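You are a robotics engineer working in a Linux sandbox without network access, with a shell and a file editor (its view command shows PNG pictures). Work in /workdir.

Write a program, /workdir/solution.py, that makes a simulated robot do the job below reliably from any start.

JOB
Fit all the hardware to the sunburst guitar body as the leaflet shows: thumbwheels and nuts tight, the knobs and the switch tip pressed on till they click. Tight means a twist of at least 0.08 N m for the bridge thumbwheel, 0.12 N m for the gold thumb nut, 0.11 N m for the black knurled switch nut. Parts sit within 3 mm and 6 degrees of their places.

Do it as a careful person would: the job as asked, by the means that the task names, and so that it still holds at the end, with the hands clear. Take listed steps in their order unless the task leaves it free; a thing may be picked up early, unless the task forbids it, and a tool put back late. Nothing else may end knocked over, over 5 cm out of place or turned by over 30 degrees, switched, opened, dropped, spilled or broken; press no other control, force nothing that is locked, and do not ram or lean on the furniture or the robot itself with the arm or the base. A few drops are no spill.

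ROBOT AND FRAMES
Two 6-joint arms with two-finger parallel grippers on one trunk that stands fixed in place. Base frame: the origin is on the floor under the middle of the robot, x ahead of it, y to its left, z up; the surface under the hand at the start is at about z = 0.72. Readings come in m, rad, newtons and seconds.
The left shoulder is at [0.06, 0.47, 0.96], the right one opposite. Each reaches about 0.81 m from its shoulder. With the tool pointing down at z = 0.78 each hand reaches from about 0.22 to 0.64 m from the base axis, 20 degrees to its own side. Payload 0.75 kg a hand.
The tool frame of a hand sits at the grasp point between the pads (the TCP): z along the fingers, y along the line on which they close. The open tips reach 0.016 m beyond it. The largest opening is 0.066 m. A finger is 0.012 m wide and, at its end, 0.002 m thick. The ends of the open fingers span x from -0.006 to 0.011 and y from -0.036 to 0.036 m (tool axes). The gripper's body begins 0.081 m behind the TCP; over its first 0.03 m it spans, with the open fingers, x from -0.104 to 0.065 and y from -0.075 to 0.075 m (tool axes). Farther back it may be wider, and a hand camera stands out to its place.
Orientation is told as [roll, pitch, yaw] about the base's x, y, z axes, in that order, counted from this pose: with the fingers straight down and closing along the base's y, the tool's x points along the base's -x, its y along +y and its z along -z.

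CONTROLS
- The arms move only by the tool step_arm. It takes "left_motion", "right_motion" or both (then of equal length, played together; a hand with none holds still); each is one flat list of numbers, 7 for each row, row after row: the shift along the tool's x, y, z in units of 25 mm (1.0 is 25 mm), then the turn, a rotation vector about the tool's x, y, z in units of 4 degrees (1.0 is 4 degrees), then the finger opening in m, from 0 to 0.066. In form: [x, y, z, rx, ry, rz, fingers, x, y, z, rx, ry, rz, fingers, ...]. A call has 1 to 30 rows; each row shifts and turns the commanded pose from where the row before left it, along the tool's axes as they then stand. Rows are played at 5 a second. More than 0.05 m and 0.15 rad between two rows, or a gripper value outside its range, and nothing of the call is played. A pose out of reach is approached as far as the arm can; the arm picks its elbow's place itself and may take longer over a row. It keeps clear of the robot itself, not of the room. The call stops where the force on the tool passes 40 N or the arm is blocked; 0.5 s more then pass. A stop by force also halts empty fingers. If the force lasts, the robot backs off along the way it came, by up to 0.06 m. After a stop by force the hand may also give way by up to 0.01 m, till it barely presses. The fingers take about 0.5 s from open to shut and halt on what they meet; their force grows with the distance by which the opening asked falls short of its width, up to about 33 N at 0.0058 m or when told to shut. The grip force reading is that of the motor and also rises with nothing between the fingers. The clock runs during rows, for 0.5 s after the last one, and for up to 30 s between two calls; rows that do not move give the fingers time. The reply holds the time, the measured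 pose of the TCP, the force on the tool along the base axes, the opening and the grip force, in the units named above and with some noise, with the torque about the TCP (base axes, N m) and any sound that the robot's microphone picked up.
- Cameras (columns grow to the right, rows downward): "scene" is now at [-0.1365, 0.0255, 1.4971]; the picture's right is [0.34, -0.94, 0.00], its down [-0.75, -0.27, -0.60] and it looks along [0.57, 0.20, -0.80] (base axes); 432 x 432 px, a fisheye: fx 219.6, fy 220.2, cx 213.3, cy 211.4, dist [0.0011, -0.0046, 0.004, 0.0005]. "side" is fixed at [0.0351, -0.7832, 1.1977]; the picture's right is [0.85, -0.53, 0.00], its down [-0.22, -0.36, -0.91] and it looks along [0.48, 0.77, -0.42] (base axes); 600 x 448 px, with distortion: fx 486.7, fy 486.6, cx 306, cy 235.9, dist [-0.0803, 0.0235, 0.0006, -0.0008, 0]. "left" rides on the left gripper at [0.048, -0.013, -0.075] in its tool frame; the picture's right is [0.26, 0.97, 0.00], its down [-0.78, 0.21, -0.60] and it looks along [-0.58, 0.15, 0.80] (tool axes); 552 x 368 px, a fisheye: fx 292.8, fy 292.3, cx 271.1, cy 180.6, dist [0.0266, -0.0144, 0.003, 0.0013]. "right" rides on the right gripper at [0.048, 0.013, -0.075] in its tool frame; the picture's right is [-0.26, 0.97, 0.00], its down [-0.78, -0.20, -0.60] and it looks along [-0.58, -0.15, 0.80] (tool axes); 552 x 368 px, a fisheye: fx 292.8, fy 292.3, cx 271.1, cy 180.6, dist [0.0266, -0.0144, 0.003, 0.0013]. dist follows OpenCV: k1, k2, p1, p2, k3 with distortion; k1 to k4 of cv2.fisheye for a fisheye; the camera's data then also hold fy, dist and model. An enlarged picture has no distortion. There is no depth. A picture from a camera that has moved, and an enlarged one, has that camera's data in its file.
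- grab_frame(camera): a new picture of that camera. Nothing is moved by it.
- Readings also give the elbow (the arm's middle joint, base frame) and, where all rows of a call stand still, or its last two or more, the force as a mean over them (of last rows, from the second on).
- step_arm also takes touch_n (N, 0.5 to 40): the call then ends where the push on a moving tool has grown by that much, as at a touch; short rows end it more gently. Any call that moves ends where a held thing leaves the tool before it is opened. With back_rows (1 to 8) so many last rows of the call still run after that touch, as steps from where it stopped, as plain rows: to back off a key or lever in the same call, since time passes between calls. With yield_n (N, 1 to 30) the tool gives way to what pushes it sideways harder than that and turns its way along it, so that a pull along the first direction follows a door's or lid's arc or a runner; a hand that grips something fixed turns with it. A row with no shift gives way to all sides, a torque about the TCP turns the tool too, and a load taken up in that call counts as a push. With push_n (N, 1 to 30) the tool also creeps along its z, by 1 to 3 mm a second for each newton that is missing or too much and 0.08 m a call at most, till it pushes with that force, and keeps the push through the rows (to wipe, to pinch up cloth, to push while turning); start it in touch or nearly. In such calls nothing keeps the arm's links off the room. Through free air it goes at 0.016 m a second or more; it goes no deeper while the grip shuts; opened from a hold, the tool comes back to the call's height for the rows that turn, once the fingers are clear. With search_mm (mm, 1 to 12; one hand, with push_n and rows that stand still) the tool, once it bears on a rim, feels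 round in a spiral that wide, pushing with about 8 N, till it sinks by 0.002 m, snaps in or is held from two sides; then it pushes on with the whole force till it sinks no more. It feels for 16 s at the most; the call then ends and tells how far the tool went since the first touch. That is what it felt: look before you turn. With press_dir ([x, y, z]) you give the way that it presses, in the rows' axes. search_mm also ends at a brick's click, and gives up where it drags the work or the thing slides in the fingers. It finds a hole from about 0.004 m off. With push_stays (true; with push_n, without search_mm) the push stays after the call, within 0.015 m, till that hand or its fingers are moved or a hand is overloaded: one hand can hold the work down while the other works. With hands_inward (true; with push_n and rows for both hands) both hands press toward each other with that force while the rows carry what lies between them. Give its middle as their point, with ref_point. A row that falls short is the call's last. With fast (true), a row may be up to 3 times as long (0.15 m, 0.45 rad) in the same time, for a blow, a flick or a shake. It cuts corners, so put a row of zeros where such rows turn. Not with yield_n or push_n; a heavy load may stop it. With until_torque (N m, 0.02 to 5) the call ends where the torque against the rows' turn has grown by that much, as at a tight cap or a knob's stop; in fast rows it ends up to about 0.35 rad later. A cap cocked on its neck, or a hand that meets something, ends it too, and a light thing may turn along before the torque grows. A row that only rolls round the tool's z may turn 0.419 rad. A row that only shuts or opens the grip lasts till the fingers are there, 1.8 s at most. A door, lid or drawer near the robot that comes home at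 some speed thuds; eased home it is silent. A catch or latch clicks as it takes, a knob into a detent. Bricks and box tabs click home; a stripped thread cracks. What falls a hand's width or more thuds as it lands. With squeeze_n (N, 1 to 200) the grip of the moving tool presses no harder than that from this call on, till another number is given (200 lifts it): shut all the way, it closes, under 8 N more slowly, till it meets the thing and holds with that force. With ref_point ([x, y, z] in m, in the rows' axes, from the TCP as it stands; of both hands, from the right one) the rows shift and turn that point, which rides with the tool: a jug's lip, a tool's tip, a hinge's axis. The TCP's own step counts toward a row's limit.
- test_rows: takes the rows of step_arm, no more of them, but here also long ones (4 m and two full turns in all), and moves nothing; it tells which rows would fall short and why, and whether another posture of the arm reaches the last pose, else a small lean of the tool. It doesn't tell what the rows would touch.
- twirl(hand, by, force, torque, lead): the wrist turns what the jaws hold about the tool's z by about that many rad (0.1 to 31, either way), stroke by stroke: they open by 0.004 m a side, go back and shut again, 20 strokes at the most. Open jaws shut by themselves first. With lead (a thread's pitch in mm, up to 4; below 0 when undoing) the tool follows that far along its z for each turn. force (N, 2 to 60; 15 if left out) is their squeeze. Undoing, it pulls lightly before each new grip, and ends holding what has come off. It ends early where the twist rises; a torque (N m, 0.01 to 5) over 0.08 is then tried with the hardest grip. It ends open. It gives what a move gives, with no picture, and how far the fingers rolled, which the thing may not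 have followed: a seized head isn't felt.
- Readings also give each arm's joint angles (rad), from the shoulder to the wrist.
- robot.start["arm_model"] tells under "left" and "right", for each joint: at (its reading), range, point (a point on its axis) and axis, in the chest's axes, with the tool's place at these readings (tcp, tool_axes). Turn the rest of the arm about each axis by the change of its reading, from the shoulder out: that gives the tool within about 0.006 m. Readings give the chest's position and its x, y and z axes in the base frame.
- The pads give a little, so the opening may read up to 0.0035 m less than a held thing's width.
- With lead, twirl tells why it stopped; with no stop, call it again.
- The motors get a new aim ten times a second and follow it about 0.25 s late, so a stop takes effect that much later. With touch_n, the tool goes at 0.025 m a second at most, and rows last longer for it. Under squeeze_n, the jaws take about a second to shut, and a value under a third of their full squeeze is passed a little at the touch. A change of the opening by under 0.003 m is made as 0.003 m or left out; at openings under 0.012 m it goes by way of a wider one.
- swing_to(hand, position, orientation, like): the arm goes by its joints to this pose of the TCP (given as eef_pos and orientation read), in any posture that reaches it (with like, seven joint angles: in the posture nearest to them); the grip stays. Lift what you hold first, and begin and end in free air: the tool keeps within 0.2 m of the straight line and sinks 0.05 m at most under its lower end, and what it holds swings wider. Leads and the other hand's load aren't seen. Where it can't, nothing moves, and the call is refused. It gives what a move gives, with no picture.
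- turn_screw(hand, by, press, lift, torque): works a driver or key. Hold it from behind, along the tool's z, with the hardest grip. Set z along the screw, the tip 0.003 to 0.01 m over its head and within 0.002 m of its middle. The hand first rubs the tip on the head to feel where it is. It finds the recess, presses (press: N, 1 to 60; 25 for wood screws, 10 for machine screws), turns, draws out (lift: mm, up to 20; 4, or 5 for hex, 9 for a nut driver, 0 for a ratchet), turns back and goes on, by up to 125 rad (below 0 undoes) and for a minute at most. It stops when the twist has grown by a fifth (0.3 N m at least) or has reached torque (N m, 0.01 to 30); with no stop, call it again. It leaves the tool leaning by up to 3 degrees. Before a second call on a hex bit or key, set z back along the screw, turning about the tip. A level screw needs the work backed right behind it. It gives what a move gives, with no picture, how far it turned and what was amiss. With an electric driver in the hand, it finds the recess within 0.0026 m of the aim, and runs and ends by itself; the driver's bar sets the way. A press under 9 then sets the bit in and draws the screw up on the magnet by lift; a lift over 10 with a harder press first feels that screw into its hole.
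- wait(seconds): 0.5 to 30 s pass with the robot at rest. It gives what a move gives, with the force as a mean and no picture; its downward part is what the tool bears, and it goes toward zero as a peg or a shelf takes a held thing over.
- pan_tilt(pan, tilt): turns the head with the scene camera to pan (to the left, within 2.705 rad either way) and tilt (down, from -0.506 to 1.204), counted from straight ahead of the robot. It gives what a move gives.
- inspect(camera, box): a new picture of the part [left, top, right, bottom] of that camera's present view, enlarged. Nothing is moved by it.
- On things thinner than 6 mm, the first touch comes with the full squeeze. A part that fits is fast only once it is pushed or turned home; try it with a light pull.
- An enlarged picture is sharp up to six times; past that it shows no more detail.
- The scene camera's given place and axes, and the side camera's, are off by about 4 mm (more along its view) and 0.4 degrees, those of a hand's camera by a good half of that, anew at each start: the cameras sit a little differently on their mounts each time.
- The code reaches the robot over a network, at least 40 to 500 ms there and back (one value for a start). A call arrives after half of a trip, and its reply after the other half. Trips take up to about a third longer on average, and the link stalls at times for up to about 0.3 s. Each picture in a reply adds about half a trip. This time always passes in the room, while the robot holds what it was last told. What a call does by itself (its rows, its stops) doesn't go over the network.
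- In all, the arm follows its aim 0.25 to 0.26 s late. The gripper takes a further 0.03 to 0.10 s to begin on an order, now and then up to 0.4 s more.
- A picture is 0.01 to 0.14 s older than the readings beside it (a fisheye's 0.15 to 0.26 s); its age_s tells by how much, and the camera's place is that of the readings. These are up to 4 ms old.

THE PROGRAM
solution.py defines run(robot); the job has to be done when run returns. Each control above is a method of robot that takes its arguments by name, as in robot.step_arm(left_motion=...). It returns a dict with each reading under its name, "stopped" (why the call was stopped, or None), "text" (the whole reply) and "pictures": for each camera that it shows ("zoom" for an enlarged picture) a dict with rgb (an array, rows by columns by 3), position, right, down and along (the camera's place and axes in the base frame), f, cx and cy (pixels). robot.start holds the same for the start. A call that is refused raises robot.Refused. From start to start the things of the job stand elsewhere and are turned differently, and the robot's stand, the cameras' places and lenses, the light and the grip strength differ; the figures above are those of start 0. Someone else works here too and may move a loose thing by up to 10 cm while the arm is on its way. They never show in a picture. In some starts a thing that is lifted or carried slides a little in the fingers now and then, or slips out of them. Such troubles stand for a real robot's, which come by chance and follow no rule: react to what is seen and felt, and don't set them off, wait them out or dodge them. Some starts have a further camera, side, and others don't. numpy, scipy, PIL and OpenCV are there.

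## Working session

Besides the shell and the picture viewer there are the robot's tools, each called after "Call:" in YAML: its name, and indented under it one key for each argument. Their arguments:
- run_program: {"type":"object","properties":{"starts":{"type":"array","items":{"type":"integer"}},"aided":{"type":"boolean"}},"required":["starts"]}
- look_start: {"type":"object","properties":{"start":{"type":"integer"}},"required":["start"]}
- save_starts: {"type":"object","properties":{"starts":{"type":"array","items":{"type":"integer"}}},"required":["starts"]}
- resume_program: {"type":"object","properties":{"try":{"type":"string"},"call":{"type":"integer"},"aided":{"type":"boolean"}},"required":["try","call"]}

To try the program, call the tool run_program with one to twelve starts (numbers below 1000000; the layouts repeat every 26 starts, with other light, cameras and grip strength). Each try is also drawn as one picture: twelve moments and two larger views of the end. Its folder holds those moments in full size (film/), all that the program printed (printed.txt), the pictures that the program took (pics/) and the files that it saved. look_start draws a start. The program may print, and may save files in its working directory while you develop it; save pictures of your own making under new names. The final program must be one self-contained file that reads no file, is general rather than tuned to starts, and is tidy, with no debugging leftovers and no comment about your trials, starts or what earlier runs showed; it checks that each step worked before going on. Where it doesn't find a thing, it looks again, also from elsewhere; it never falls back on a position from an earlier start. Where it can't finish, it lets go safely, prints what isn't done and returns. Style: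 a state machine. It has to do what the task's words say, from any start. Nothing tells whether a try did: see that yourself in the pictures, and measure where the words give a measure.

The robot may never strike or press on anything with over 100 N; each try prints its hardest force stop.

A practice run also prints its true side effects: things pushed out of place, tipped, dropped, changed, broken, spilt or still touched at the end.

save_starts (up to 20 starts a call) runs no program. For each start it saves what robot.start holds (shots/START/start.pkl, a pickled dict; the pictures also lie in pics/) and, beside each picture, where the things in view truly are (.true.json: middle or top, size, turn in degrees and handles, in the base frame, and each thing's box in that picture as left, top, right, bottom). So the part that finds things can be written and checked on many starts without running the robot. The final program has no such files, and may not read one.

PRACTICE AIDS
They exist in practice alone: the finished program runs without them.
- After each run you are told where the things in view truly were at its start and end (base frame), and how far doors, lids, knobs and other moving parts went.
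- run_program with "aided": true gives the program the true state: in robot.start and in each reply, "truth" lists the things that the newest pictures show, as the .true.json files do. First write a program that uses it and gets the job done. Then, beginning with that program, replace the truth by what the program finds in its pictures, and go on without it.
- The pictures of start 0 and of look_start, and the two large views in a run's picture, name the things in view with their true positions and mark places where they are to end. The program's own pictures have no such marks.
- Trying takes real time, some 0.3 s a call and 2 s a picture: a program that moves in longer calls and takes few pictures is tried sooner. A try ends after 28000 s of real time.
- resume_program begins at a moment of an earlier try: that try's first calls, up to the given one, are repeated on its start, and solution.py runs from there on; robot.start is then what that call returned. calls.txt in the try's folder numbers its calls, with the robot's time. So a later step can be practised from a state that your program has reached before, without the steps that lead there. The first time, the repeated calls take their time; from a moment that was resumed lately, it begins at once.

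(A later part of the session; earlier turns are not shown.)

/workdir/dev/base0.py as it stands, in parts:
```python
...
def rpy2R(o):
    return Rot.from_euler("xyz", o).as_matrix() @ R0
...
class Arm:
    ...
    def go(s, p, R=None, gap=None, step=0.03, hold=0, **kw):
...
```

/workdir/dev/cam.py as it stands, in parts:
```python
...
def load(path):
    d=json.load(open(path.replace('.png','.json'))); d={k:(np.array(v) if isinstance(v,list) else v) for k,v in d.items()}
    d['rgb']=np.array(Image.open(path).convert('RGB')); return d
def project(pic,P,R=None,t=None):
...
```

Call:
run_program:
  starts: [0,1,2,10]
  aided: true

```text
start 0: the program ran to its end; ended at 114 s after 67 calls; force stops 0; side effects: none; picture: runs/008_start0/film.png
truly, at the start (base frame, m): cream twin-coil pickup middle [0.59, 0.335, 0.742], turned -90.0 degrees; pickup ring middle [0.583, 0.433, 0.733], turned 25.0 degrees; black twin-coil pickup middle [0.47, 0.321, 0.742], turned -117.0 degrees; pickup ring middle [0.475, 0.418, 0.733], turned -90.0 degrees; narrow copper coil middle [0.335, 0.315, 0.742], turned -53.0 degrees; white coil cover middle [0.357, 0.393, 0.736], turned 47.0 degrees; six-saddle bridge middle [0.489, -0.319, 0.736], turned -84.0 degrees; gold tailpiece middle [0.614, -0.333, 0.735], turned -78.0 degrees; cream switch washer middle [0.385, -0.255, 0.738], turned -90.0 degrees; barrel jack middle [0.433, -0.388, 0.743], turned 87.0 degrees; bridge thumbwheel middle [0.352, -0.321, 0.732], turned 8.0 degrees; gold thumb nut middle [0.289, -0.257, 0.726], turned 31.0 degrees; bridge thumbwheel middle [0.476, -0.245, 0.732], turned -173.0 degrees; gold thumb nut middle [0.499, -0.397, 0.735], turned -109.0 degrees; amber speed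 knob middle [0.334, -0.271, 0.736], turned 22.0 degrees; amber speed knob middle [0.29, -0.365, 0.732], turned 153.0 degrees
truly, at the end (base frame, m): cream twin-coil pickup middle [0.59, 0.335, 0.742], turned -90.0 degrees; pickup ring middle [0.583, 0.433, 0.733], turned 25.0 degrees; black twin-coil pickup middle [0.47, 0.321, 0.742], turned -117.0 degrees; pickup ring middle [0.475, 0.418, 0.733], turned -90.0 degrees; narrow copper coil middle [0.335, 0.315, 0.742], turned -53.0 degrees; white coil cover middle [0.357, 0.393, 0.736], turned 47.0 degrees; six-saddle bridge middle [0.489, -0.319, 0.736], turned -84.0 degrees; gold tailpiece middle [0.614, -0.333, 0.735], turned -78.0 degrees; cream switch washer middle [0.385, -0.255, 0.738], turned -90.0 degrees; barrel jack middle [0.433, -0.388, 0.743], turned 87.0 degrees; bridge thumbwheel middle [0.352, -0.321, 0.732], turned 8.0 degrees; gold thumb nut middle [0.289, -0.257, 0.726], turned 31.0 degrees; bridge thumbwheel middle [0.476, -0.245, 0.732], turned -173.0 degrees; gold thumb nut middle [0.499, -0.397, 0.735], turned -109.0 degrees; amber speed knob middle [0.334, -0.271, 0.736], turned 22.0 degrees; amber speed knob middle [0.29, -0.365, 0.732], turned 153.0 degrees
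2.3] stop None [] 2.23
left go [0.5395 0.265  0.9368] err [-3.1  0.  -1.4] [-0.3   0.75  0.37] F [-8.7, 3.1, -2.1] stop None [] 1.99
left go [0.3528 0.283  0.9001] err [ 0.2 -3.5 -1.7] [-0.29  0.6   0.08] F [5.3, -3.2, -0.7] stop None [] 2.30
left go [0.4971 0.1078 0.892 ] err [-0.5 -0.1 -0.5] [0.06 0.57 0.34] F [-7.6, 6.9, -1.2] stop None [] 2.74
left go [ 0.4543 -0.0115  0.8554] err [-2.3 -0.3 -0.6] [ 0.28  0.61 -0.02] F [-5.3, 7.3, 1.3] stop None [] 2.05
left go [0.3 0.4 1. ] err [ 1.2 -2.4 -1.4] [-0.52 -0.06 -0.  ] F [4.4, -2.3, 1.8] stop None [] 4.01
right go [ 0.3904 -0.3423  0.9457] err [-3.9 -0.8 -0.8] [ 0.25  0.47 -0.02] F [-3.9, -1.5, 0.5] stop None [] 2.66
right go [ 0.4218 -0.3615  0.8919] err [-3.2  0.3 -0.1] [0.47 0.32 0.32] F [-4.5, -1.7, 0.4] stop None [] 2.93
right go [ 0.3386 -0.0712  0.9017] err [ 0.7 -0.7 -1.1] [ 0.22 -0.06 -0.18] F [-3.2, -5.5, -0.6] stop None [] 3.40
right go [ 0.3054 -0.1367  0.8815] err [ 1.6  0.9 -7.2] [-0.74  0.34 -0.41] F [4.3, 5.9, -2.5] stop None [] 3.08
right go [ 0.548  -0.2479  0.9057] err [-2.6  0.8 -1.3] [0.23 0.48 0.09] F [-7.2, -4.1, -0.6] stop None [] 4.44
right go [ 0.4842 -0.3302  0.8719] err [-1.4  2.4 -8.2] [ 0.18  1.29 -0.34] F [6.9, 2.5, -1.9] stop None [] 2.25
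right go [ 0.3962 -0.0193  0.8783] err [1.4 0.  0.5] [ 0.04 -0.09  0.26] F [-5.7, -6.6, -0.8] stop None [] 2.89
right go [ 0.5106 -0.1747  0.9353] err [  1.   -1.3 -15.2] [-0.84  1.57 -0.52] F [0.6, 1.0, -4.3] stop None [] 1.93
right go [ 0.3491 -0.1865  0.863 ] err [-0.4 -0.9 -5. ] [-0.27  0.73 -0.11] F [2.6, 2.8, -1.8] stop None [] 1.79
right go [ 0.441  -0.3149  0.8563] err [-0.3  0.6  0.7] [0.31 0.22 0.07] F [-5.0, -1.8, 0.8] stop None [] 2.39
right go [ 0.5517 -0.277   0.9468] err [-1.   0.3  0.8] [0.38 0.25 0.27] F [-8.2, -1.0, -1.0] stop None [] 2.95
right go [ 0.3572 -0.307   0.8909] err [-0.1  0.5 -3.7] [ 0.23  0.67 -0.6 ] F [5.3, 3.3, -2.1] stop None [] 3.68
right go [ 0.5712 -0.2599  0.8604] err [0.1 0.3 0.2] [ 0.36  0.19 -0.41] F [-8.1, -3.7, 0.2] stop None [] 2.15
right go [ 0.4409 -0.3185  0.9497] err [ 0.3  0.8 -7.6] [0.04 0.85 0.28] F [6.7, 2.2, 0.0] stop None [] 4.33
right go [ 0.4338 -0.3578  0.8601] err [1.4 2.8 2.1] [ 0.63 -0.37 -0.18] F [0.4, -0.1, 2.2] stop None [] 3.69
right go [ 0.4612 -0.3702  0.8523] err [-3.2  3.2 -0.8] [0.86 0.36 0.31] F [-4.5, -0.9, 1.1] stop None [] 1.30
right go [ 0.3 -0.4  1. ] err [ 3.7  0.5 -3.9] [0.57 0.   0.  ] F [4.4, 0.7, 0.2] stop None [] 1.92
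time 1798356869.448017 1798357024.4143784

start 1: the program ran to its end; ended at 110 s after 67 calls; force stops 0; side effects: none; picture: runs/008_start1/film.png
truly, at the start (base frame, m): cream twin-coil pickup middle [0.334, 0.363, 0.742], turned 132.0 degrees; pickup ring middle [0.59, 0.468, 0.733], turned -90.0 degrees; black twin-coil pickup middle [0.475, 0.385, 0.742], turned -90.0 degrees; pickup ring middle [0.384, 0.478, 0.733], turned 179.0 degrees; narrow copper coil middle [0.413, 0.379, 0.742], turned -171.0 degrees; white coil cover middle [0.308, 0.476, 0.736], turned -150.0 degrees; six-saddle bridge middle [0.618, -0.245, 0.736], turned 26.0 degrees; gold tailpiece middle [0.57, -0.315, 0.735], turned -90.0 degrees; cream switch washer middle [0.385, -0.205, 0.738], turned -90.0 degrees; barrel jack middle [0.385, -0.349, 0.743], turned -90.0 degrees; bridge thumbwheel middle [0.546, -0.205, 0.732], turned 104.0 degrees; gold thumb nut middle [0.41, -0.303, 0.735], turned -7.0 degrees; bridge thumbwheel middle [0.422, -0.219, 0.732], turned 31.0 degrees; gold thumb nut middle [0.59, -0.369, 0.735], turned 125.0 degrees; amber speed knob middle [0.476, -0.285, 0.736], turned -155.0 degrees; amber speed knob middle [0.291, -0.269, 0.733], turned 90.0 degrees
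truly, at the end (base frame, m): cream twin-coil pickup middle [0.334, 0.363, 0.742], turned 132.0 degrees; pickup ring middle [0.59, 0.468, 0.733], turned -90.0 degrees; black twin-coil pickup middle [0.475, 0.385, 0.742], turned -90.0 degrees; pickup ring middle [0.384, 0.478, 0.733], turned 179.0 degrees; narrow copper coil middle [0.413, 0.379, 0.742], turned -171.0 degrees; white coil cover middle [0.308, 0.476, 0.736], turned -150.0 degrees; six-saddle bridge middle [0.618, -0.245, 0.736], turned 26.0 degrees; gold tailpiece middle [0.57, -0.315, 0.735], turned -90.0 degrees; cream switch washer middle [0.385, -0.205, 0.738], turned -90.0 degrees; barrel jack middle [0.385, -0.349, 0.743], turned -90.0 degrees; bridge thumbwheel middle [0.546, -0.205, 0.732], turned 104.0 degrees; gold thumb nut middle [0.41, -0.303, 0.735], turned -7.0 degrees; bridge thumbwheel middle [0.422, -0.219, 0.732], turned 31.0 degrees; gold thumb nut middle [0.59, -0.369, 0.735], turned 125.0 degrees; amber speed knob middle [0.476, -0.285, 0.736], turned -155.0 degrees; amber speed knob middle [0.291, -0.269, 0.733], turned 90.0 degrees
 [] 2.56
left go [0.4425 0.2676 0.854 ] err [-0.8 -1.2 -3.9] [-0.18  1.08  0.15] F [6.0, -2.7, -1.9] stop None [] 2.09
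left go [0.5395 0.315  0.9368] err [-2.1 -0.2 -0.5] [-0.37  0.52  0.24] F [-7.7, 1.6, -1.1] stop None [] 2.02
left go [0.3528 0.333  0.9001] err [ 1.  -1.2 -0.9] [-0.35  0.68  0.07] F [4.2, -1.0, 0.3] stop None [] 2.57
left go [0.4971 0.1578 0.892 ] err [-0.3  0.   1.5] [-0.48  0.16  0.05] F [-6.2, 3.5, -0.7] stop None [] 2.61
left go [0.3 0.4 1. ] err [ 1.7 -1.9 -0.6] [-1.09 -0.11 -0.  ] F [3.4, -0.9, 1.8] stop None [] 2.79
right go [ 0.4543 -0.3033  0.8554] err [-5.2  0.9  0.2] [0.6  0.52 0.19] F [-4.6, -1.9, 1.5] stop None [] 3.30
right go [ 0.3904 -0.2923  0.9457] err [-2.3 -1.  -6.6] [-0.09  0.95 -0.23] F [-0.5, -0.1, -3.9] stop None [] 1.96
right go [ 0.4218 -0.3115  0.8919] err [-3.8  1.3  1.5] [0.48 0.22 0.29] F [-4.0, -2.6, 0.8] stop None [] 3.43
right go [ 0.3386 -0.0212  0.9017] err [-1.2 -1.2  1.4] [-0.23  0.05 -0.07] F [-3.7, -7.5, 0.5] stop None [] 2.66
right go [ 0.3054 -0.0867  0.8815] err [ 1.2 -0.4 -7.2] [-0.83  0.15 -0.51] F [4.8, 9.6, -2.0] stop None [] 2.94
right go [ 0.548  -0.1979  0.9057] err [-3.2  0.6  1.3] [0.08 0.53 0.39] F [-7.8, -4.2, -0.5] stop None [] 4.35
right go [ 0.4842 -0.2802  0.8719] err [-2.3  2.8 -7.4] [ 0.15  0.9  -0.32] F [6.6, 3.8, -1.2] stop None [] 1.81
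right go [ 0.5106 -0.1247  0.9353] err [-1.6 -1.   1.9] [-0.07  0.07 -0.13] F [-8.4, -6.4, -1.8] stop None [] 1.86
right go [ 0.3491 -0.1365  0.863 ] err [ 0.7  0.3 -5.3] [-0.64  0.44 -0.23] F [3.7, 5.4, -1.6] stop None [] 1.78
right go [ 0.441  -0.2649  0.8563] err [-1.4  0.3  2.7] [ 0.39 -0.15  0.44] F [-7.2, -3.8, 0.7] stop None [] 2.28
right go [ 0.3572 -0.257   0.8909] err [ 0.1  0.1 -3.1] [-0.34  0.48 -0.31] F [5.8, 5.0, -1.2] stop None [] 1.75
right go [ 0.5712 -0.2099  0.8604] err [-1.8  1.2  2.3] [ 0.26 -0.02  0.09] F [-11.4, -7.0, -1.6] stop None [] 2.49
right go [ 0.4409 -0.2685  0.9497] err [-0.2  2.  -5.4] [-0.09  0.81  0.62] F [6.9, 3.9, 1.0] stop None [] 4.24
right go [ 0.4338 -0.3078  0.8601] err [0.2 3.3 3.3] [ 0.57 -0.25 -0.11] F [1.2, 1.0, 1.6] stop None [] 3.89
right go [ 0.4612 -0.3202  0.8523] err [-2.8  0.8  0.7] [0.47 0.33 0.07] F [-4.3, -1.7, -0.1] stop None [] 1.43
right go [ 0.3646 -0.0962  0.8938] err [-1.9 -0.3  1.6] [ 0.37 -0.    0.33] F [-3.7, -5.8, 0.0] stop None [] 2.47
right go [ 0.3 -0.4  1. ] err [ 2.   2.4 -1.1] [ 0.52 -0.4   0.  ] F [5.2, 1.0, 0.6] stop None [] 2.59
time 1798356871.0846124 1798357022.506834

start 2: the program ran to its end; ended at 131 s after 67 calls; force stops 0; side effects: none; picture: runs/008_start2/film.png
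truly, at the start (base frame, m): cream twin-coil pickup middle [0.394, 0.211, 0.742], turned -151.0 degrees; pickup ring middle [0.54, 0.318, 0.733], turned -90.0 degrees; black twin-coil pickup middle [0.27, 0.254, 0.742], turned 105.0 degrees; pickup ring middle [0.425, 0.318, 0.733], turned -90.0 degrees; narrow copper coil middle [0.333, 0.256, 0.742], turned -2.0 degrees; white coil cover middle [0.544, 0.225, 0.736], turned 113.0 degrees; six-saddle bridge middle [0.52, -0.39, 0.736], turned -90.0 degrees; gold tailpiece middle [0.52, -0.465, 0.735], turned -90.0 degrees; cream switch washer middle [0.335, -0.355, 0.738], turned -90.0 degrees; barrel jack middle [0.519, -0.528, 0.743], turned -131.0 degrees; bridge thumbwheel middle [0.445, -0.355, 0.732], turned 134.0 degrees; gold thumb nut middle [0.492, -0.422, 0.735], turned -46.0 degrees; bridge thumbwheel middle [0.297, -0.416, 0.732], turned 76.0 degrees; gold thumb nut middle [0.474, -0.513, 0.735], turned -119.0 degrees; amber speed knob middle [0.336, -0.405, 0.736], turned -10.0 degrees; amber speed knob middle [0.23, -0.4, 0.727], turned -11.0 degrees
truly, at the end (base frame, m): cream twin-coil pickup middle [0.394, 0.211, 0.742], turned -151.0 degrees; pickup ring middle [0.54, 0.318, 0.733], turned -90.0 degrees; black twin-coil pickup middle [0.27, 0.254, 0.742], turned 105.0 degrees; pickup ring middle [0.425, 0.318, 0.733], turned -90.0 degrees; narrow copper coil middle [0.333, 0.256, 0.742], turned -2.0 degrees; white coil cover middle [0.544, 0.225, 0.736], turned 113.0 degrees; six-saddle bridge middle [0.52, -0.39, 0.736], turned -90.0 degrees; gold tailpiece middle [0.52, -0.465, 0.735], turned -90.0 degrees; cream switch washer middle [0.335, -0.355, 0.738], turned -90.0 degrees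; barrel jack middle [0.519, -0.528, 0.743], turned -131.0 degrees; bridge thumbwheel middle [0.445, -0.355, 0.732], turned 134.0 degrees; gold thumb nut middle [0.492, -0.422, 0.735], turned -46.0 degrees; bridge thumbwheel middle [0.297, -0.416, 0.732], turned 76.0 degrees; gold thumb nut middle [0.474, -0.513, 0.735], turned -119.0 degrees; amber speed knob middle [0.336, -0.405, 0.736], turned -10.0 degrees; amber speed knob middle [0.23, -0.4, 0.727], turned -11.0 degrees
left go [0.4215 0.2489 0.9005] err [-1.3  0.8  1.5] [-0.51 -0.19 -0.08] F [-7.1, 3.0, -0.1] stop None [] 3.53
left go [0.4819 0.1634 0.9392] err [-1.7 -0.6  2.3] [-0.79  0.44 -0.14] F [-5.8, 5.5, -1.5] stop None [] 2.55
left go [0.3753 0.2337 0.9102] err [-0.4 -1.6 -3.2] [-0.24  0.43 -0.17] F [5.5, -3.9, -0.7] stop None [] 2.26
left go [0.5191 0.2624 0.9203] err [-2.1 -0.   0.6] [-0.7   0.08 -0.14] F [-6.3, 3.3, -2.0] stop None [] 2.01
left go [0.3 0.4 1. ] err [ 2.  -1.4 -0.4] [-0.8  -0.4  -0.29] F [3.6, -1.5, 1.9] stop None [] 2.58
right go [ 0.4038 -0.3225  0.9056] err [-3.  -1.7 -0.3] [-0.1   0.61 -0.25] F [-4.5, -3.1, 0.7] stop None [] 2.19
right go [ 0.4918 -0.3247  0.8807] err [-2.   0.1  0.4] [0.32 0.2  0.03] F [-7.0, -2.1, -1.1] stop None [] 2.07
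right go [ 0.2665 -0.0671  0.9076] err [ 0.4 -2.2 -1.3] [-0.3  -0.45  0.35] F [-4.6, -7.2, -0.5] stop None [] 3.44
right go [ 0.4411 -0.4795  0.8609] err [-1.2  2.4 -0.7] [ 0.18 -0.13 -0.16] F [-6.3, 1.3, 0.0] stop None [] 3.48
right go [ 0.4096 -0.4172  0.8639] err [ 0.7  0.8 -2.5] [0.3  0.56 0.1 ] F [6.0, 0.9, -1.5] stop None [] 2.60
right go [ 0.5105 -0.4461  0.9477] err [-0.8  0.5 -1.4] [ 0.49  0.06 -0.14] F [-8.5, -0.8, -1.2] stop None [] 2.31
right go [ 0.3551 -0.077   0.8999] err [-1.  -1.8 -1.3] [-0.38 -0.17  0.21] F [-4.9, -6.5, -0.9] stop None [] 2.93
right go [ 0.321  -0.4132  0.8773] err [ 0.5  1.4 -1. ] [0.5  0.16 0.19] F [4.1, 1.0, -1.4] stop None [] 3.23
right go [ 0.2776 -0.3334  0.8967] err [-1.7 -2.3 -4.7] [-0.31  0.65 -0.25] F [-0.3, -0.5, -4.2] stop None [] 3.32
right go [ 0.5264 -0.3059  0.8865] err [-2.4  1.2 -1. ] [0.1  0.1  0.14] F [-6.8, -4.4, -0.8] stop None [] 3.76
right go [ 0.4032 -0.1302  0.9025] err [ 0.  -2.4 -0.1] [-0.43  0.04 -0.1 ] F [-3.5, -3.8, 0.0] stop None [] 4.33
right go [ 0.4251 -0.0235  0.8567] err [-0.2 -2.7 -0.5] [-0.36 -0.    0.13] F [-5.5, -8.5, 0.9] stop None [] 3.11
right go [ 0.3125 -0.4226  0.9338] err [ 3.5  1.5 -1.7] [0.26 0.2  0.  ] F [5.5, 1.3, -1.4] stop None [] 3.60
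right go [ 0.4973 -0.3401  0.9292] err [-0.7 -0.8 -0.6] [ 0.03  0.02 -0.19] F [-9.4, -2.7, -1.5] stop None [] 2.43
right go [ 0.3631 -0.4706  0.885 ] err [ 1.1 -0.3 -1.7] [ 0.2   0.52 -0.21] F [5.3, 1.6, -1.2] stop None [] 2.98
right go [ 0.293  -0.4122  0.9072] err [-1.1 -1.6 -3.1] [-0.02  0.47 -0.32] F [-0.1, -0.7, -3.0] stop None [] 4.54
right go [ 0.3 -0.4  1. ] err [-1.6 -0.9 -5.7] [-0.12  0.86  0.52] F [-0.7, 0.7, -4.3] stop None [] 2.99
time 1798356873.9011066 1798357038.2185626

start 10: the program ran to its end; ended at 115 s after 67 calls; force stops 0; side effects: none; picture: runs/008_start10/film.png
truly, at the start (base frame, m): cream twin-coil pickup middle [0.516, 0.392, 0.742], turned -92.0 degrees; pickup ring middle [0.54, 0.468, 0.733], turned -90.0 degrees; black twin-coil pickup middle [0.398, 0.362, 0.742], turned -81.0 degrees; pickup ring middle [0.403, 0.47, 0.733], turned 166.0 degrees; narrow copper coil middle [0.323, 0.407, 0.742], turned 174.0 degrees; white coil cover middle [0.267, 0.379, 0.736], turned 42.0 degrees; six-saddle bridge middle [0.483, -0.262, 0.736], turned -113.0 degrees; gold tailpiece middle [0.52, -0.315, 0.735], turned -90.0 degrees; cream switch washer middle [0.335, -0.205, 0.738], turned -90.0 degrees; barrel jack middle [0.337, -0.366, 0.743], turned -168.0 degrees; bridge thumbwheel middle [0.409, -0.251, 0.732], turned 101.0 degrees; gold thumb nut middle [0.238, -0.265, 0.726], turned -126.0 degrees; bridge thumbwheel middle [0.447, -0.208, 0.732], turned -12.0 degrees; gold thumb nut middle [0.299, -0.333, 0.735], turned -28.0 degrees; amber speed knob middle [0.285, -0.205, 0.736], turned -90.0 degrees; amber speed knob middle [0.229, -0.199, 0.732], turned -88.0 degrees
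truly, at the end (base frame, m): cream twin-coil pickup middle [0.516, 0.392, 0.742], turned -92.0 degrees; pickup ring middle [0.54, 0.468, 0.733], turned -90.0 degrees; black twin-coil pickup middle [0.398, 0.362, 0.742], turned -81.0 degrees; pickup ring middle [0.403, 0.47, 0.733], turned 166.0 degrees; narrow copper coil middle [0.323, 0.407, 0.742], turned 174.0 degrees; white coil cover middle [0.267, 0.379, 0.736], turned 42.0 degrees; six-saddle bridge middle [0.483, -0.262, 0.736], turned -113.0 degrees; gold tailpiece middle [0.52, -0.315, 0.735], turned -90.0 degrees; cream switch washer middle [0.335, -0.205, 0.738], turned -90.0 degrees; barrel jack middle [0.337, -0.366, 0.743], turned -168.0 degrees; bridge thumbwheel middle [0.409, -0.251, 0.732], turned 101.0 degrees; gold thumb nut middle [0.238, -0.265, 0.726], turned -126.0 degrees; bridge thumbwheel middle [0.447, -0.208, 0.732], turned -12.0 degrees; gold thumb nut middle [0.299, -0.333, 0.735], turned -28.0 degrees; amber speed knob middle [0.285, -0.205, 0.736], turned -90.0 degrees; amber speed knob middle [0.229, -0.199, 0.732], turned -88.0 degrees
0] stop None [] 4.32
left go [0.2808 0.1445 0.8978] err [-0.7  1.7  0.5] [ 0.14 -0.18  0.1 ] F [-1.6, 3.9, -0.5] stop None [] 4.61
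left go [0.2647 0.0691 0.9174] err [-0.1  2.2  0.4] [ 0.53 -0.61  0.12] F [-3.7, 6.0, -0.4] stop None [] 3.18
left go [0.2605 0.0599 0.926 ] err [1.  1.  0.4] [ 0.12 -0.05 -0.11] F [-2.8, 5.3, -0.6] stop None [] 1.77
left go [0.3231 0.2291 0.8505] err [-0.2 -0.6 -3.1] [0.45 0.67 0.09] F [3.6, -5.8, -1.6] stop None [] 2.28
left go [0.3 0.4 1. ] err [-0.2 -1.2 -3. ] [-0.17  0.29 -0.4 ] F [3.3, -1.4, -1.2] stop None [] 2.95
right go [ 0.5051 -0.2204  0.9474] err [-0.9 -0.9  1.9] [ 0.27  0.04 -0.17] F [-5.2, -3.0, -1.9] stop None [] 3.37
right go [ 0.3272 -0.0275  0.8698] err [-0.1 -0.6  2.9] [ 0.02 -0.23  0.36] F [-5.4, -7.7, -0.1] stop None [] 2.88
right go [ 0.4403 -0.2609  0.9239] err [-0.9  0.7 -4.7] [0.04 0.94 0.24] F [5.4, 2.9, -0.7] stop None [] 2.97
right go [ 0.472  -0.3374  0.8783] err [-1.9  1.1  0.5] [0.86 0.02 0.25] F [-5.3, -2.3, -0.3] stop None [] 2.57
right go [ 0.4545 -0.2848  0.8856] err [-0.3  0.3 -7. ] [ 0.02  0.94 -0.14] F [7.1, 2.7, -1.9] stop None [] 1.90
right go [ 0.2712 -0.3215  0.9319] err [ 2.   0.3 -0.2] [0.73 0.1  0.  ] F [3.9, 1.6, -0.2] stop None [] 2.67
right go [ 0.4435 -0.3083  0.8681] err [-2.6  0.2  0.6] [0.74 0.08 0.24] F [-4.9, -2.3, 0.4] stop None [] 2.13
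right go [ 0.3524 -0.3335  0.8509] err [ 0.4  1.5 -2.2] [ 0.32  0.8  -0.18] F [4.3, 2.2, -1.6] stop None [] 3.14
right go [0.2971 0.0067 0.8962] err [ 1.7 -1.6  1.7] [-0.3  -0.27  0.21] F [-3.2, -5.8, -0.7] stop None [] 2.95
right go [ 0.3325 -0.2115  0.9139] err [ 1.   0.8 -5.3] [-0.11  0.54 -0.19] F [4.1, 4.8, -2.0] stop None [] 2.67
right go [ 0.4378 -0.2046  0.922 ] err [-2.9  0.   1.2] [0.18 0.66 0.35] F [-4.5, -3.0, -0.1] stop None [] 3.54
right go [ 0.3534 -0.2427  0.8901] err [-0.3  0.5 -4.3] [-0.23  0.55 -0.42] F [5.0, 4.0, -0.7] stop None [] 3.06
right go [ 0.4038 -0.1725  0.9056] err [-2.9 -1.3 -1.5] [-0.3   0.35  0.04] F [-1.8, -1.8, -0.7] stop None [] 1.60
right go [ 0.4918 -0.1747  0.8807] err [-1.8  1.   2. ] [ 0.54  0.26 -0.31] F [-6.0, -3.7, -0.6] stop None [] 1.63
right go [ 0.4411 -0.3295  0.8609] err [-0.7  0.4 -7.6] [0.08 1.02 0.17] F [5.6, 1.3, -2.2] stop None [] 2.21
right go [ 0.4096 -0.2672  0.8639] err [-0.7  0.6 -4.7] [0.14 0.99 0.05] F [4.5, 3.4, -1.8] stop None [] 2.05
right go [ 0.3 -0.4  1. ] err [ 2.2  0.9 -1.7] [ 0.63 -0.   -0.11] F [4.2, 1.2, 1.1] stop None [] 2.11
time 1798356870.793664 1798357027.0058324
```

```bash
cd /workdir; ls runs; tail -qn1 runs/*/printed.txt | grep time
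```

```text
002_start1
003_start0
004_start0
005_start0
007_start0
008_start0
008_start1
008_start10
008_start2
time 1798356869.448017 1798357024.4143784
time 1798356871.0846124 1798357022.506834
time 1798356870.793664 1798357027.0058324
time 1798356873.9011066 1798357038.2185626
```

```bash
cd /workdir; ls runs/008_start0 | head; python3 - <<'EOF'
import sys,pickle; sys.path.insert(0,'dev')
from cam import *
ims=[]
for s in (0,1,2,10):
    d=pickle.load(open(f'runs/008_start{s}/data.pkl','rb'))
    ims.append(np.hstack([d['log'][i]['pic']['rgb'] for i in (2,18,24)]))
Image.fromarray(np.vstack(ims)).save('/tmp/m.png')
EOF
```

```text
calls.txt
data.pkl
film
film.png
pics
printed.txt
solution.py
```

View /tmp/m.png

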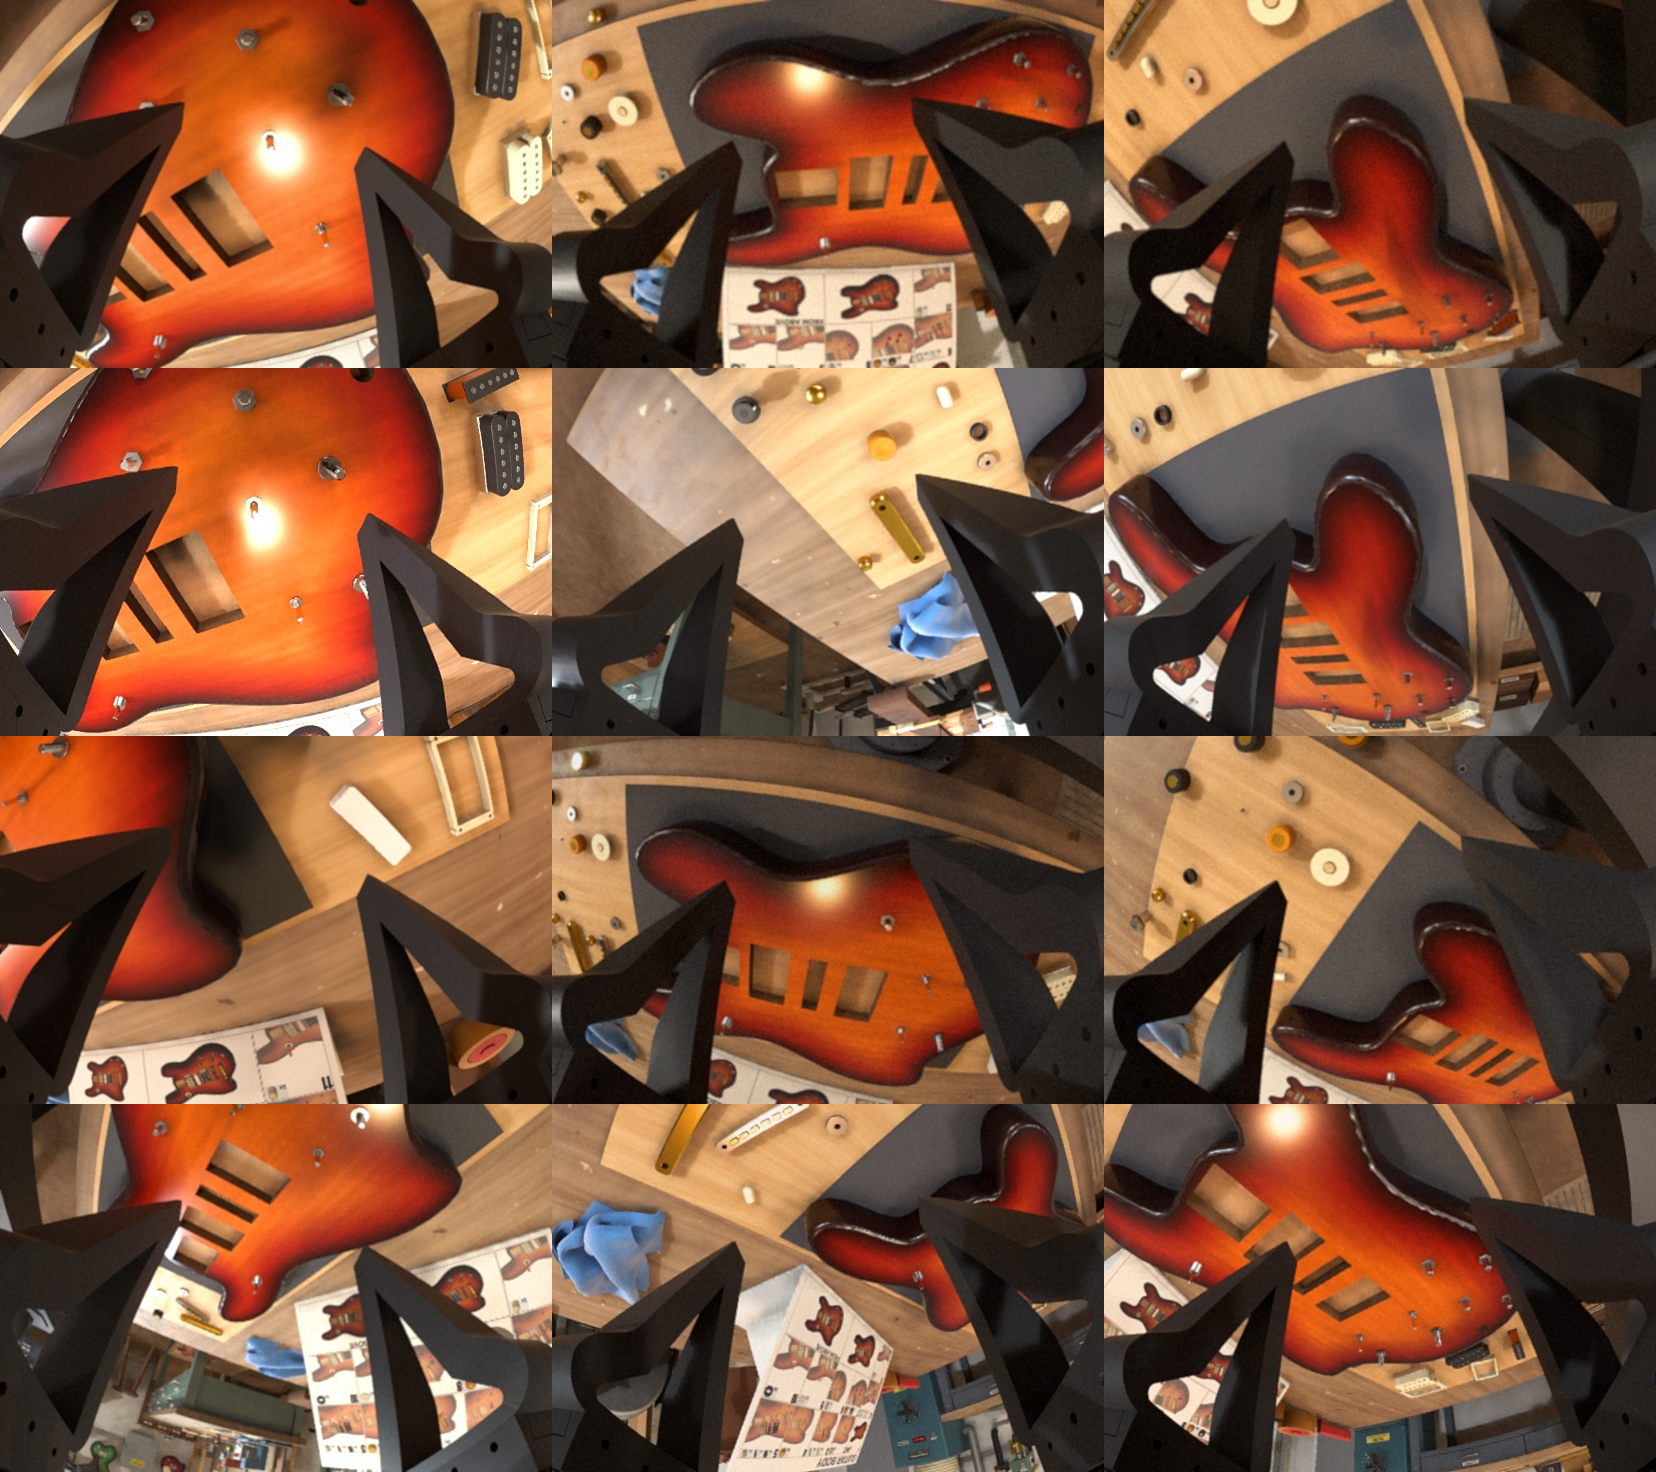

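```bash
cd /workdir; cat dev/base0.py | sed 's/^        print(s.hand.*$/        pass/' > solution.py; cat >> solution.py <<'EOF'
import os, socket
def proj(pic, P):
    q = (np.array(P) - pic["position"]) @ np.stack([pic["right"], pic["down"], pic["along"]], 1)
    r = np.hypot(q[0], q[1]); s = np.arctan2(r, q[2]) / r if pic.get("model") == "fisheye" else 1 / q[2]
    return pic["f"] * q[0] * s + pic["cx"], pic["f"] * q[1] * s + pic["cy"]
def run(robot):
    print(os.cpu_count(), socket.gethostname(), os.getcwd(), len(os.sched_getaffinity(0)))
    w = np.array([t for t in robot.start["truth"] if "washer" in t["name"]][0]["centre"])
    arms = {h: Arm(robot, h) for h in ("left", "right")}
    arms["right"].go([0.35, -0.6, 1.05], rpy2R([0, 0, 0]))
    arms["left"].go([0.35, 0.6, 1.05], rpy2R([0, 0, 0]))
    log = []
    for y in (-0.1, 0.1, 0.3, 0.5, 0.7):
        P = w + [0.1, y, 0]
        robot.pan_tilt(pan=float(np.arctan2(P[1], P[0] + 0.15)), tilt=0.85)
        pic = robot.grab_frame(camera="scene")["pictures"]["scene"]
        u, v = proj(pic, P)
        log.append(robot.inspect(camera="scene", box=[int(u - 45), int(v - 45), int(u + 45), int(v + 45)])["pictures"]["zoom"])
    side = robot.start["pictures"]["side"]
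    for y in (-0.1, 0.15, 0.4, 0.65):
        u, v = proj(side, w + [0.1, y, 0.02])
        log.append(robot.inspect(camera="side", box=[int(u - 120), int(v - 90), int(u + 120), int(v + 90)])["pictures"]["zoom"])
    pickle.dump(log, open("data.pkl", "wb"))
EOF
```

```text
(no output)
```

Call:
run_program:
  starts: [0]
  aided: true

```text
start 0: the program ran to its end; ended at 20 s after 21 calls; force stops 0; side effects: none; picture: runs/009_start0/film.png
truly, at the start (base frame, m): cream twin-coil pickup middle [0.59, 0.335, 0.742], turned -90.0 degrees; pickup ring middle [0.583, 0.433, 0.733], turned 25.0 degrees; black twin-coil pickup middle [0.47, 0.321, 0.742], turned -117.0 degrees; pickup ring middle [0.475, 0.418, 0.733], turned -90.0 degrees; narrow copper coil middle [0.335, 0.315, 0.742], turned -53.0 degrees; white coil cover middle [0.357, 0.393, 0.736], turned 47.0 degrees; six-saddle bridge middle [0.489, -0.319, 0.736], turned -84.0 degrees; gold tailpiece middle [0.614, -0.333, 0.735], turned -78.0 degrees; cream switch washer middle [0.385, -0.255, 0.738], turned -90.0 degrees; barrel jack middle [0.433, -0.388, 0.743], turned 87.0 degrees; bridge thumbwheel middle [0.352, -0.321, 0.732], turned 8.0 degrees; gold thumb nut middle [0.289, -0.257, 0.726], turned 31.0 degrees; bridge thumbwheel middle [0.476, -0.245, 0.732], turned -173.0 degrees; gold thumb nut middle [0.499, -0.397, 0.735], turned -109.0 degrees; amber speed knob middle [0.334, -0.271, 0.736], turned 22.0 degrees; amber speed knob middle [0.29, -0.365, 0.732], turned 153.0 degrees
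truly, at the end (base frame, m): cream twin-coil pickup middle [0.59, 0.335, 0.742], turned -90.0 degrees; pickup ring middle [0.583, 0.433, 0.733], turned 25.0 degrees; black twin-coil pickup middle [0.47, 0.321, 0.742], turned -117.0 degrees; pickup ring middle [0.475, 0.418, 0.733], turned -90.0 degrees; narrow copper coil middle [0.335, 0.315, 0.742], turned -53.0 degrees; white coil cover middle [0.357, 0.393, 0.736], turned 47.0 degrees; six-saddle bridge middle [0.489, -0.319, 0.736], turned -84.0 degrees; gold tailpiece middle [0.614, -0.333, 0.735], turned -78.0 degrees; cream switch washer middle [0.385, -0.255, 0.738], turned -90.0 degrees; barrel jack middle [0.433, -0.388, 0.743], turned 87.0 degrees; bridge thumbwheel middle [0.352, -0.321, 0.732], turned 8.0 degrees; gold thumb nut middle [0.289, -0.257, 0.726], turned 31.0 degrees; bridge thumbwheel middle [0.476, -0.245, 0.732], turned -173.0 degrees; gold thumb nut middle [0.499, -0.397, 0.735], turned -109.0 degrees; amber speed knob middle [0.334, -0.271, 0.736], turned 22.0 degrees; amber speed knob middle [0.29, -0.365, 0.732], turned 153.0 degrees
2 vm /workdir/runs/009_start0 2
```

```bash
cd /workdir; hostname; python3 - <<'EOF'
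import sys,pickle; sys.path.insert(0,'dev')
from cam import *
L=pickle.load(open('runs/009_start0/data.pkl','rb'))
w=[0.385,-0.255]
def mos(pics,z,x0,x1,y0,y1,res):
    best=None
    X,Y=np.meshgrid(np.arange(x1,x0,-res),np.arange(y1,y0,-res),indexing='ij')
    out=np.zeros(X.shape+(3,),np.uint8); bd=np.full(X.shape,1e9)
    for p in pics:
        uv=project(p,np.stack([X,Y,0*X+z],-1)).astype(np.float32); h,wd=p['rgb'].shape[:2]
        d=np.maximum(abs(uv[...,0]/wd-.5),abs(uv[...,1]/h-.5)); im=cv2.remap(p['rgb'],uv[...,0],uv[...,1],cv2.INTER_CUBIC)
        m=(d<bd)&(d<.5); out[m]=im[m]; bd[m]=d[m]
    for x in np.arange(-1,1,0.05):
        r=int(round((x1-w[0]-x)/res)); c=int(round((y1-w[1]-x)/res))
        out[r:r+1 if r>=0 else 0,::3]=(0,255,0); out[::3,c:c+1 if c>=0 else 0]=(0,255,0)
        cv2.putText(out,'%.2f'%x,(0,r-2),0,.4,(255,255,255)); cv2.putText(out,'%.2f'%x,(c+2,10),0,.4,(255,255,255))
    return out
a=mos(L[:5],0.729,w[0]-.15,w[0]+.32,w[1]-.25,w[1]+.8,0.00065)
b=mos(L[:5],0.775,w[0]-.1,w[0]+.28,w[1]+.0,w[1]+.56,0.0004)
H=np.zeros((a.shape[0]+b.shape[0],a.shape[1],3),np.uint8); H[:a.shape[0]]=a; H[a.shape[0]:,:b.shape[1]]=b
Image.fromarray(H).save('/tmp/m.png')
EOF
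```

```text
bash: hostname: command not found
```

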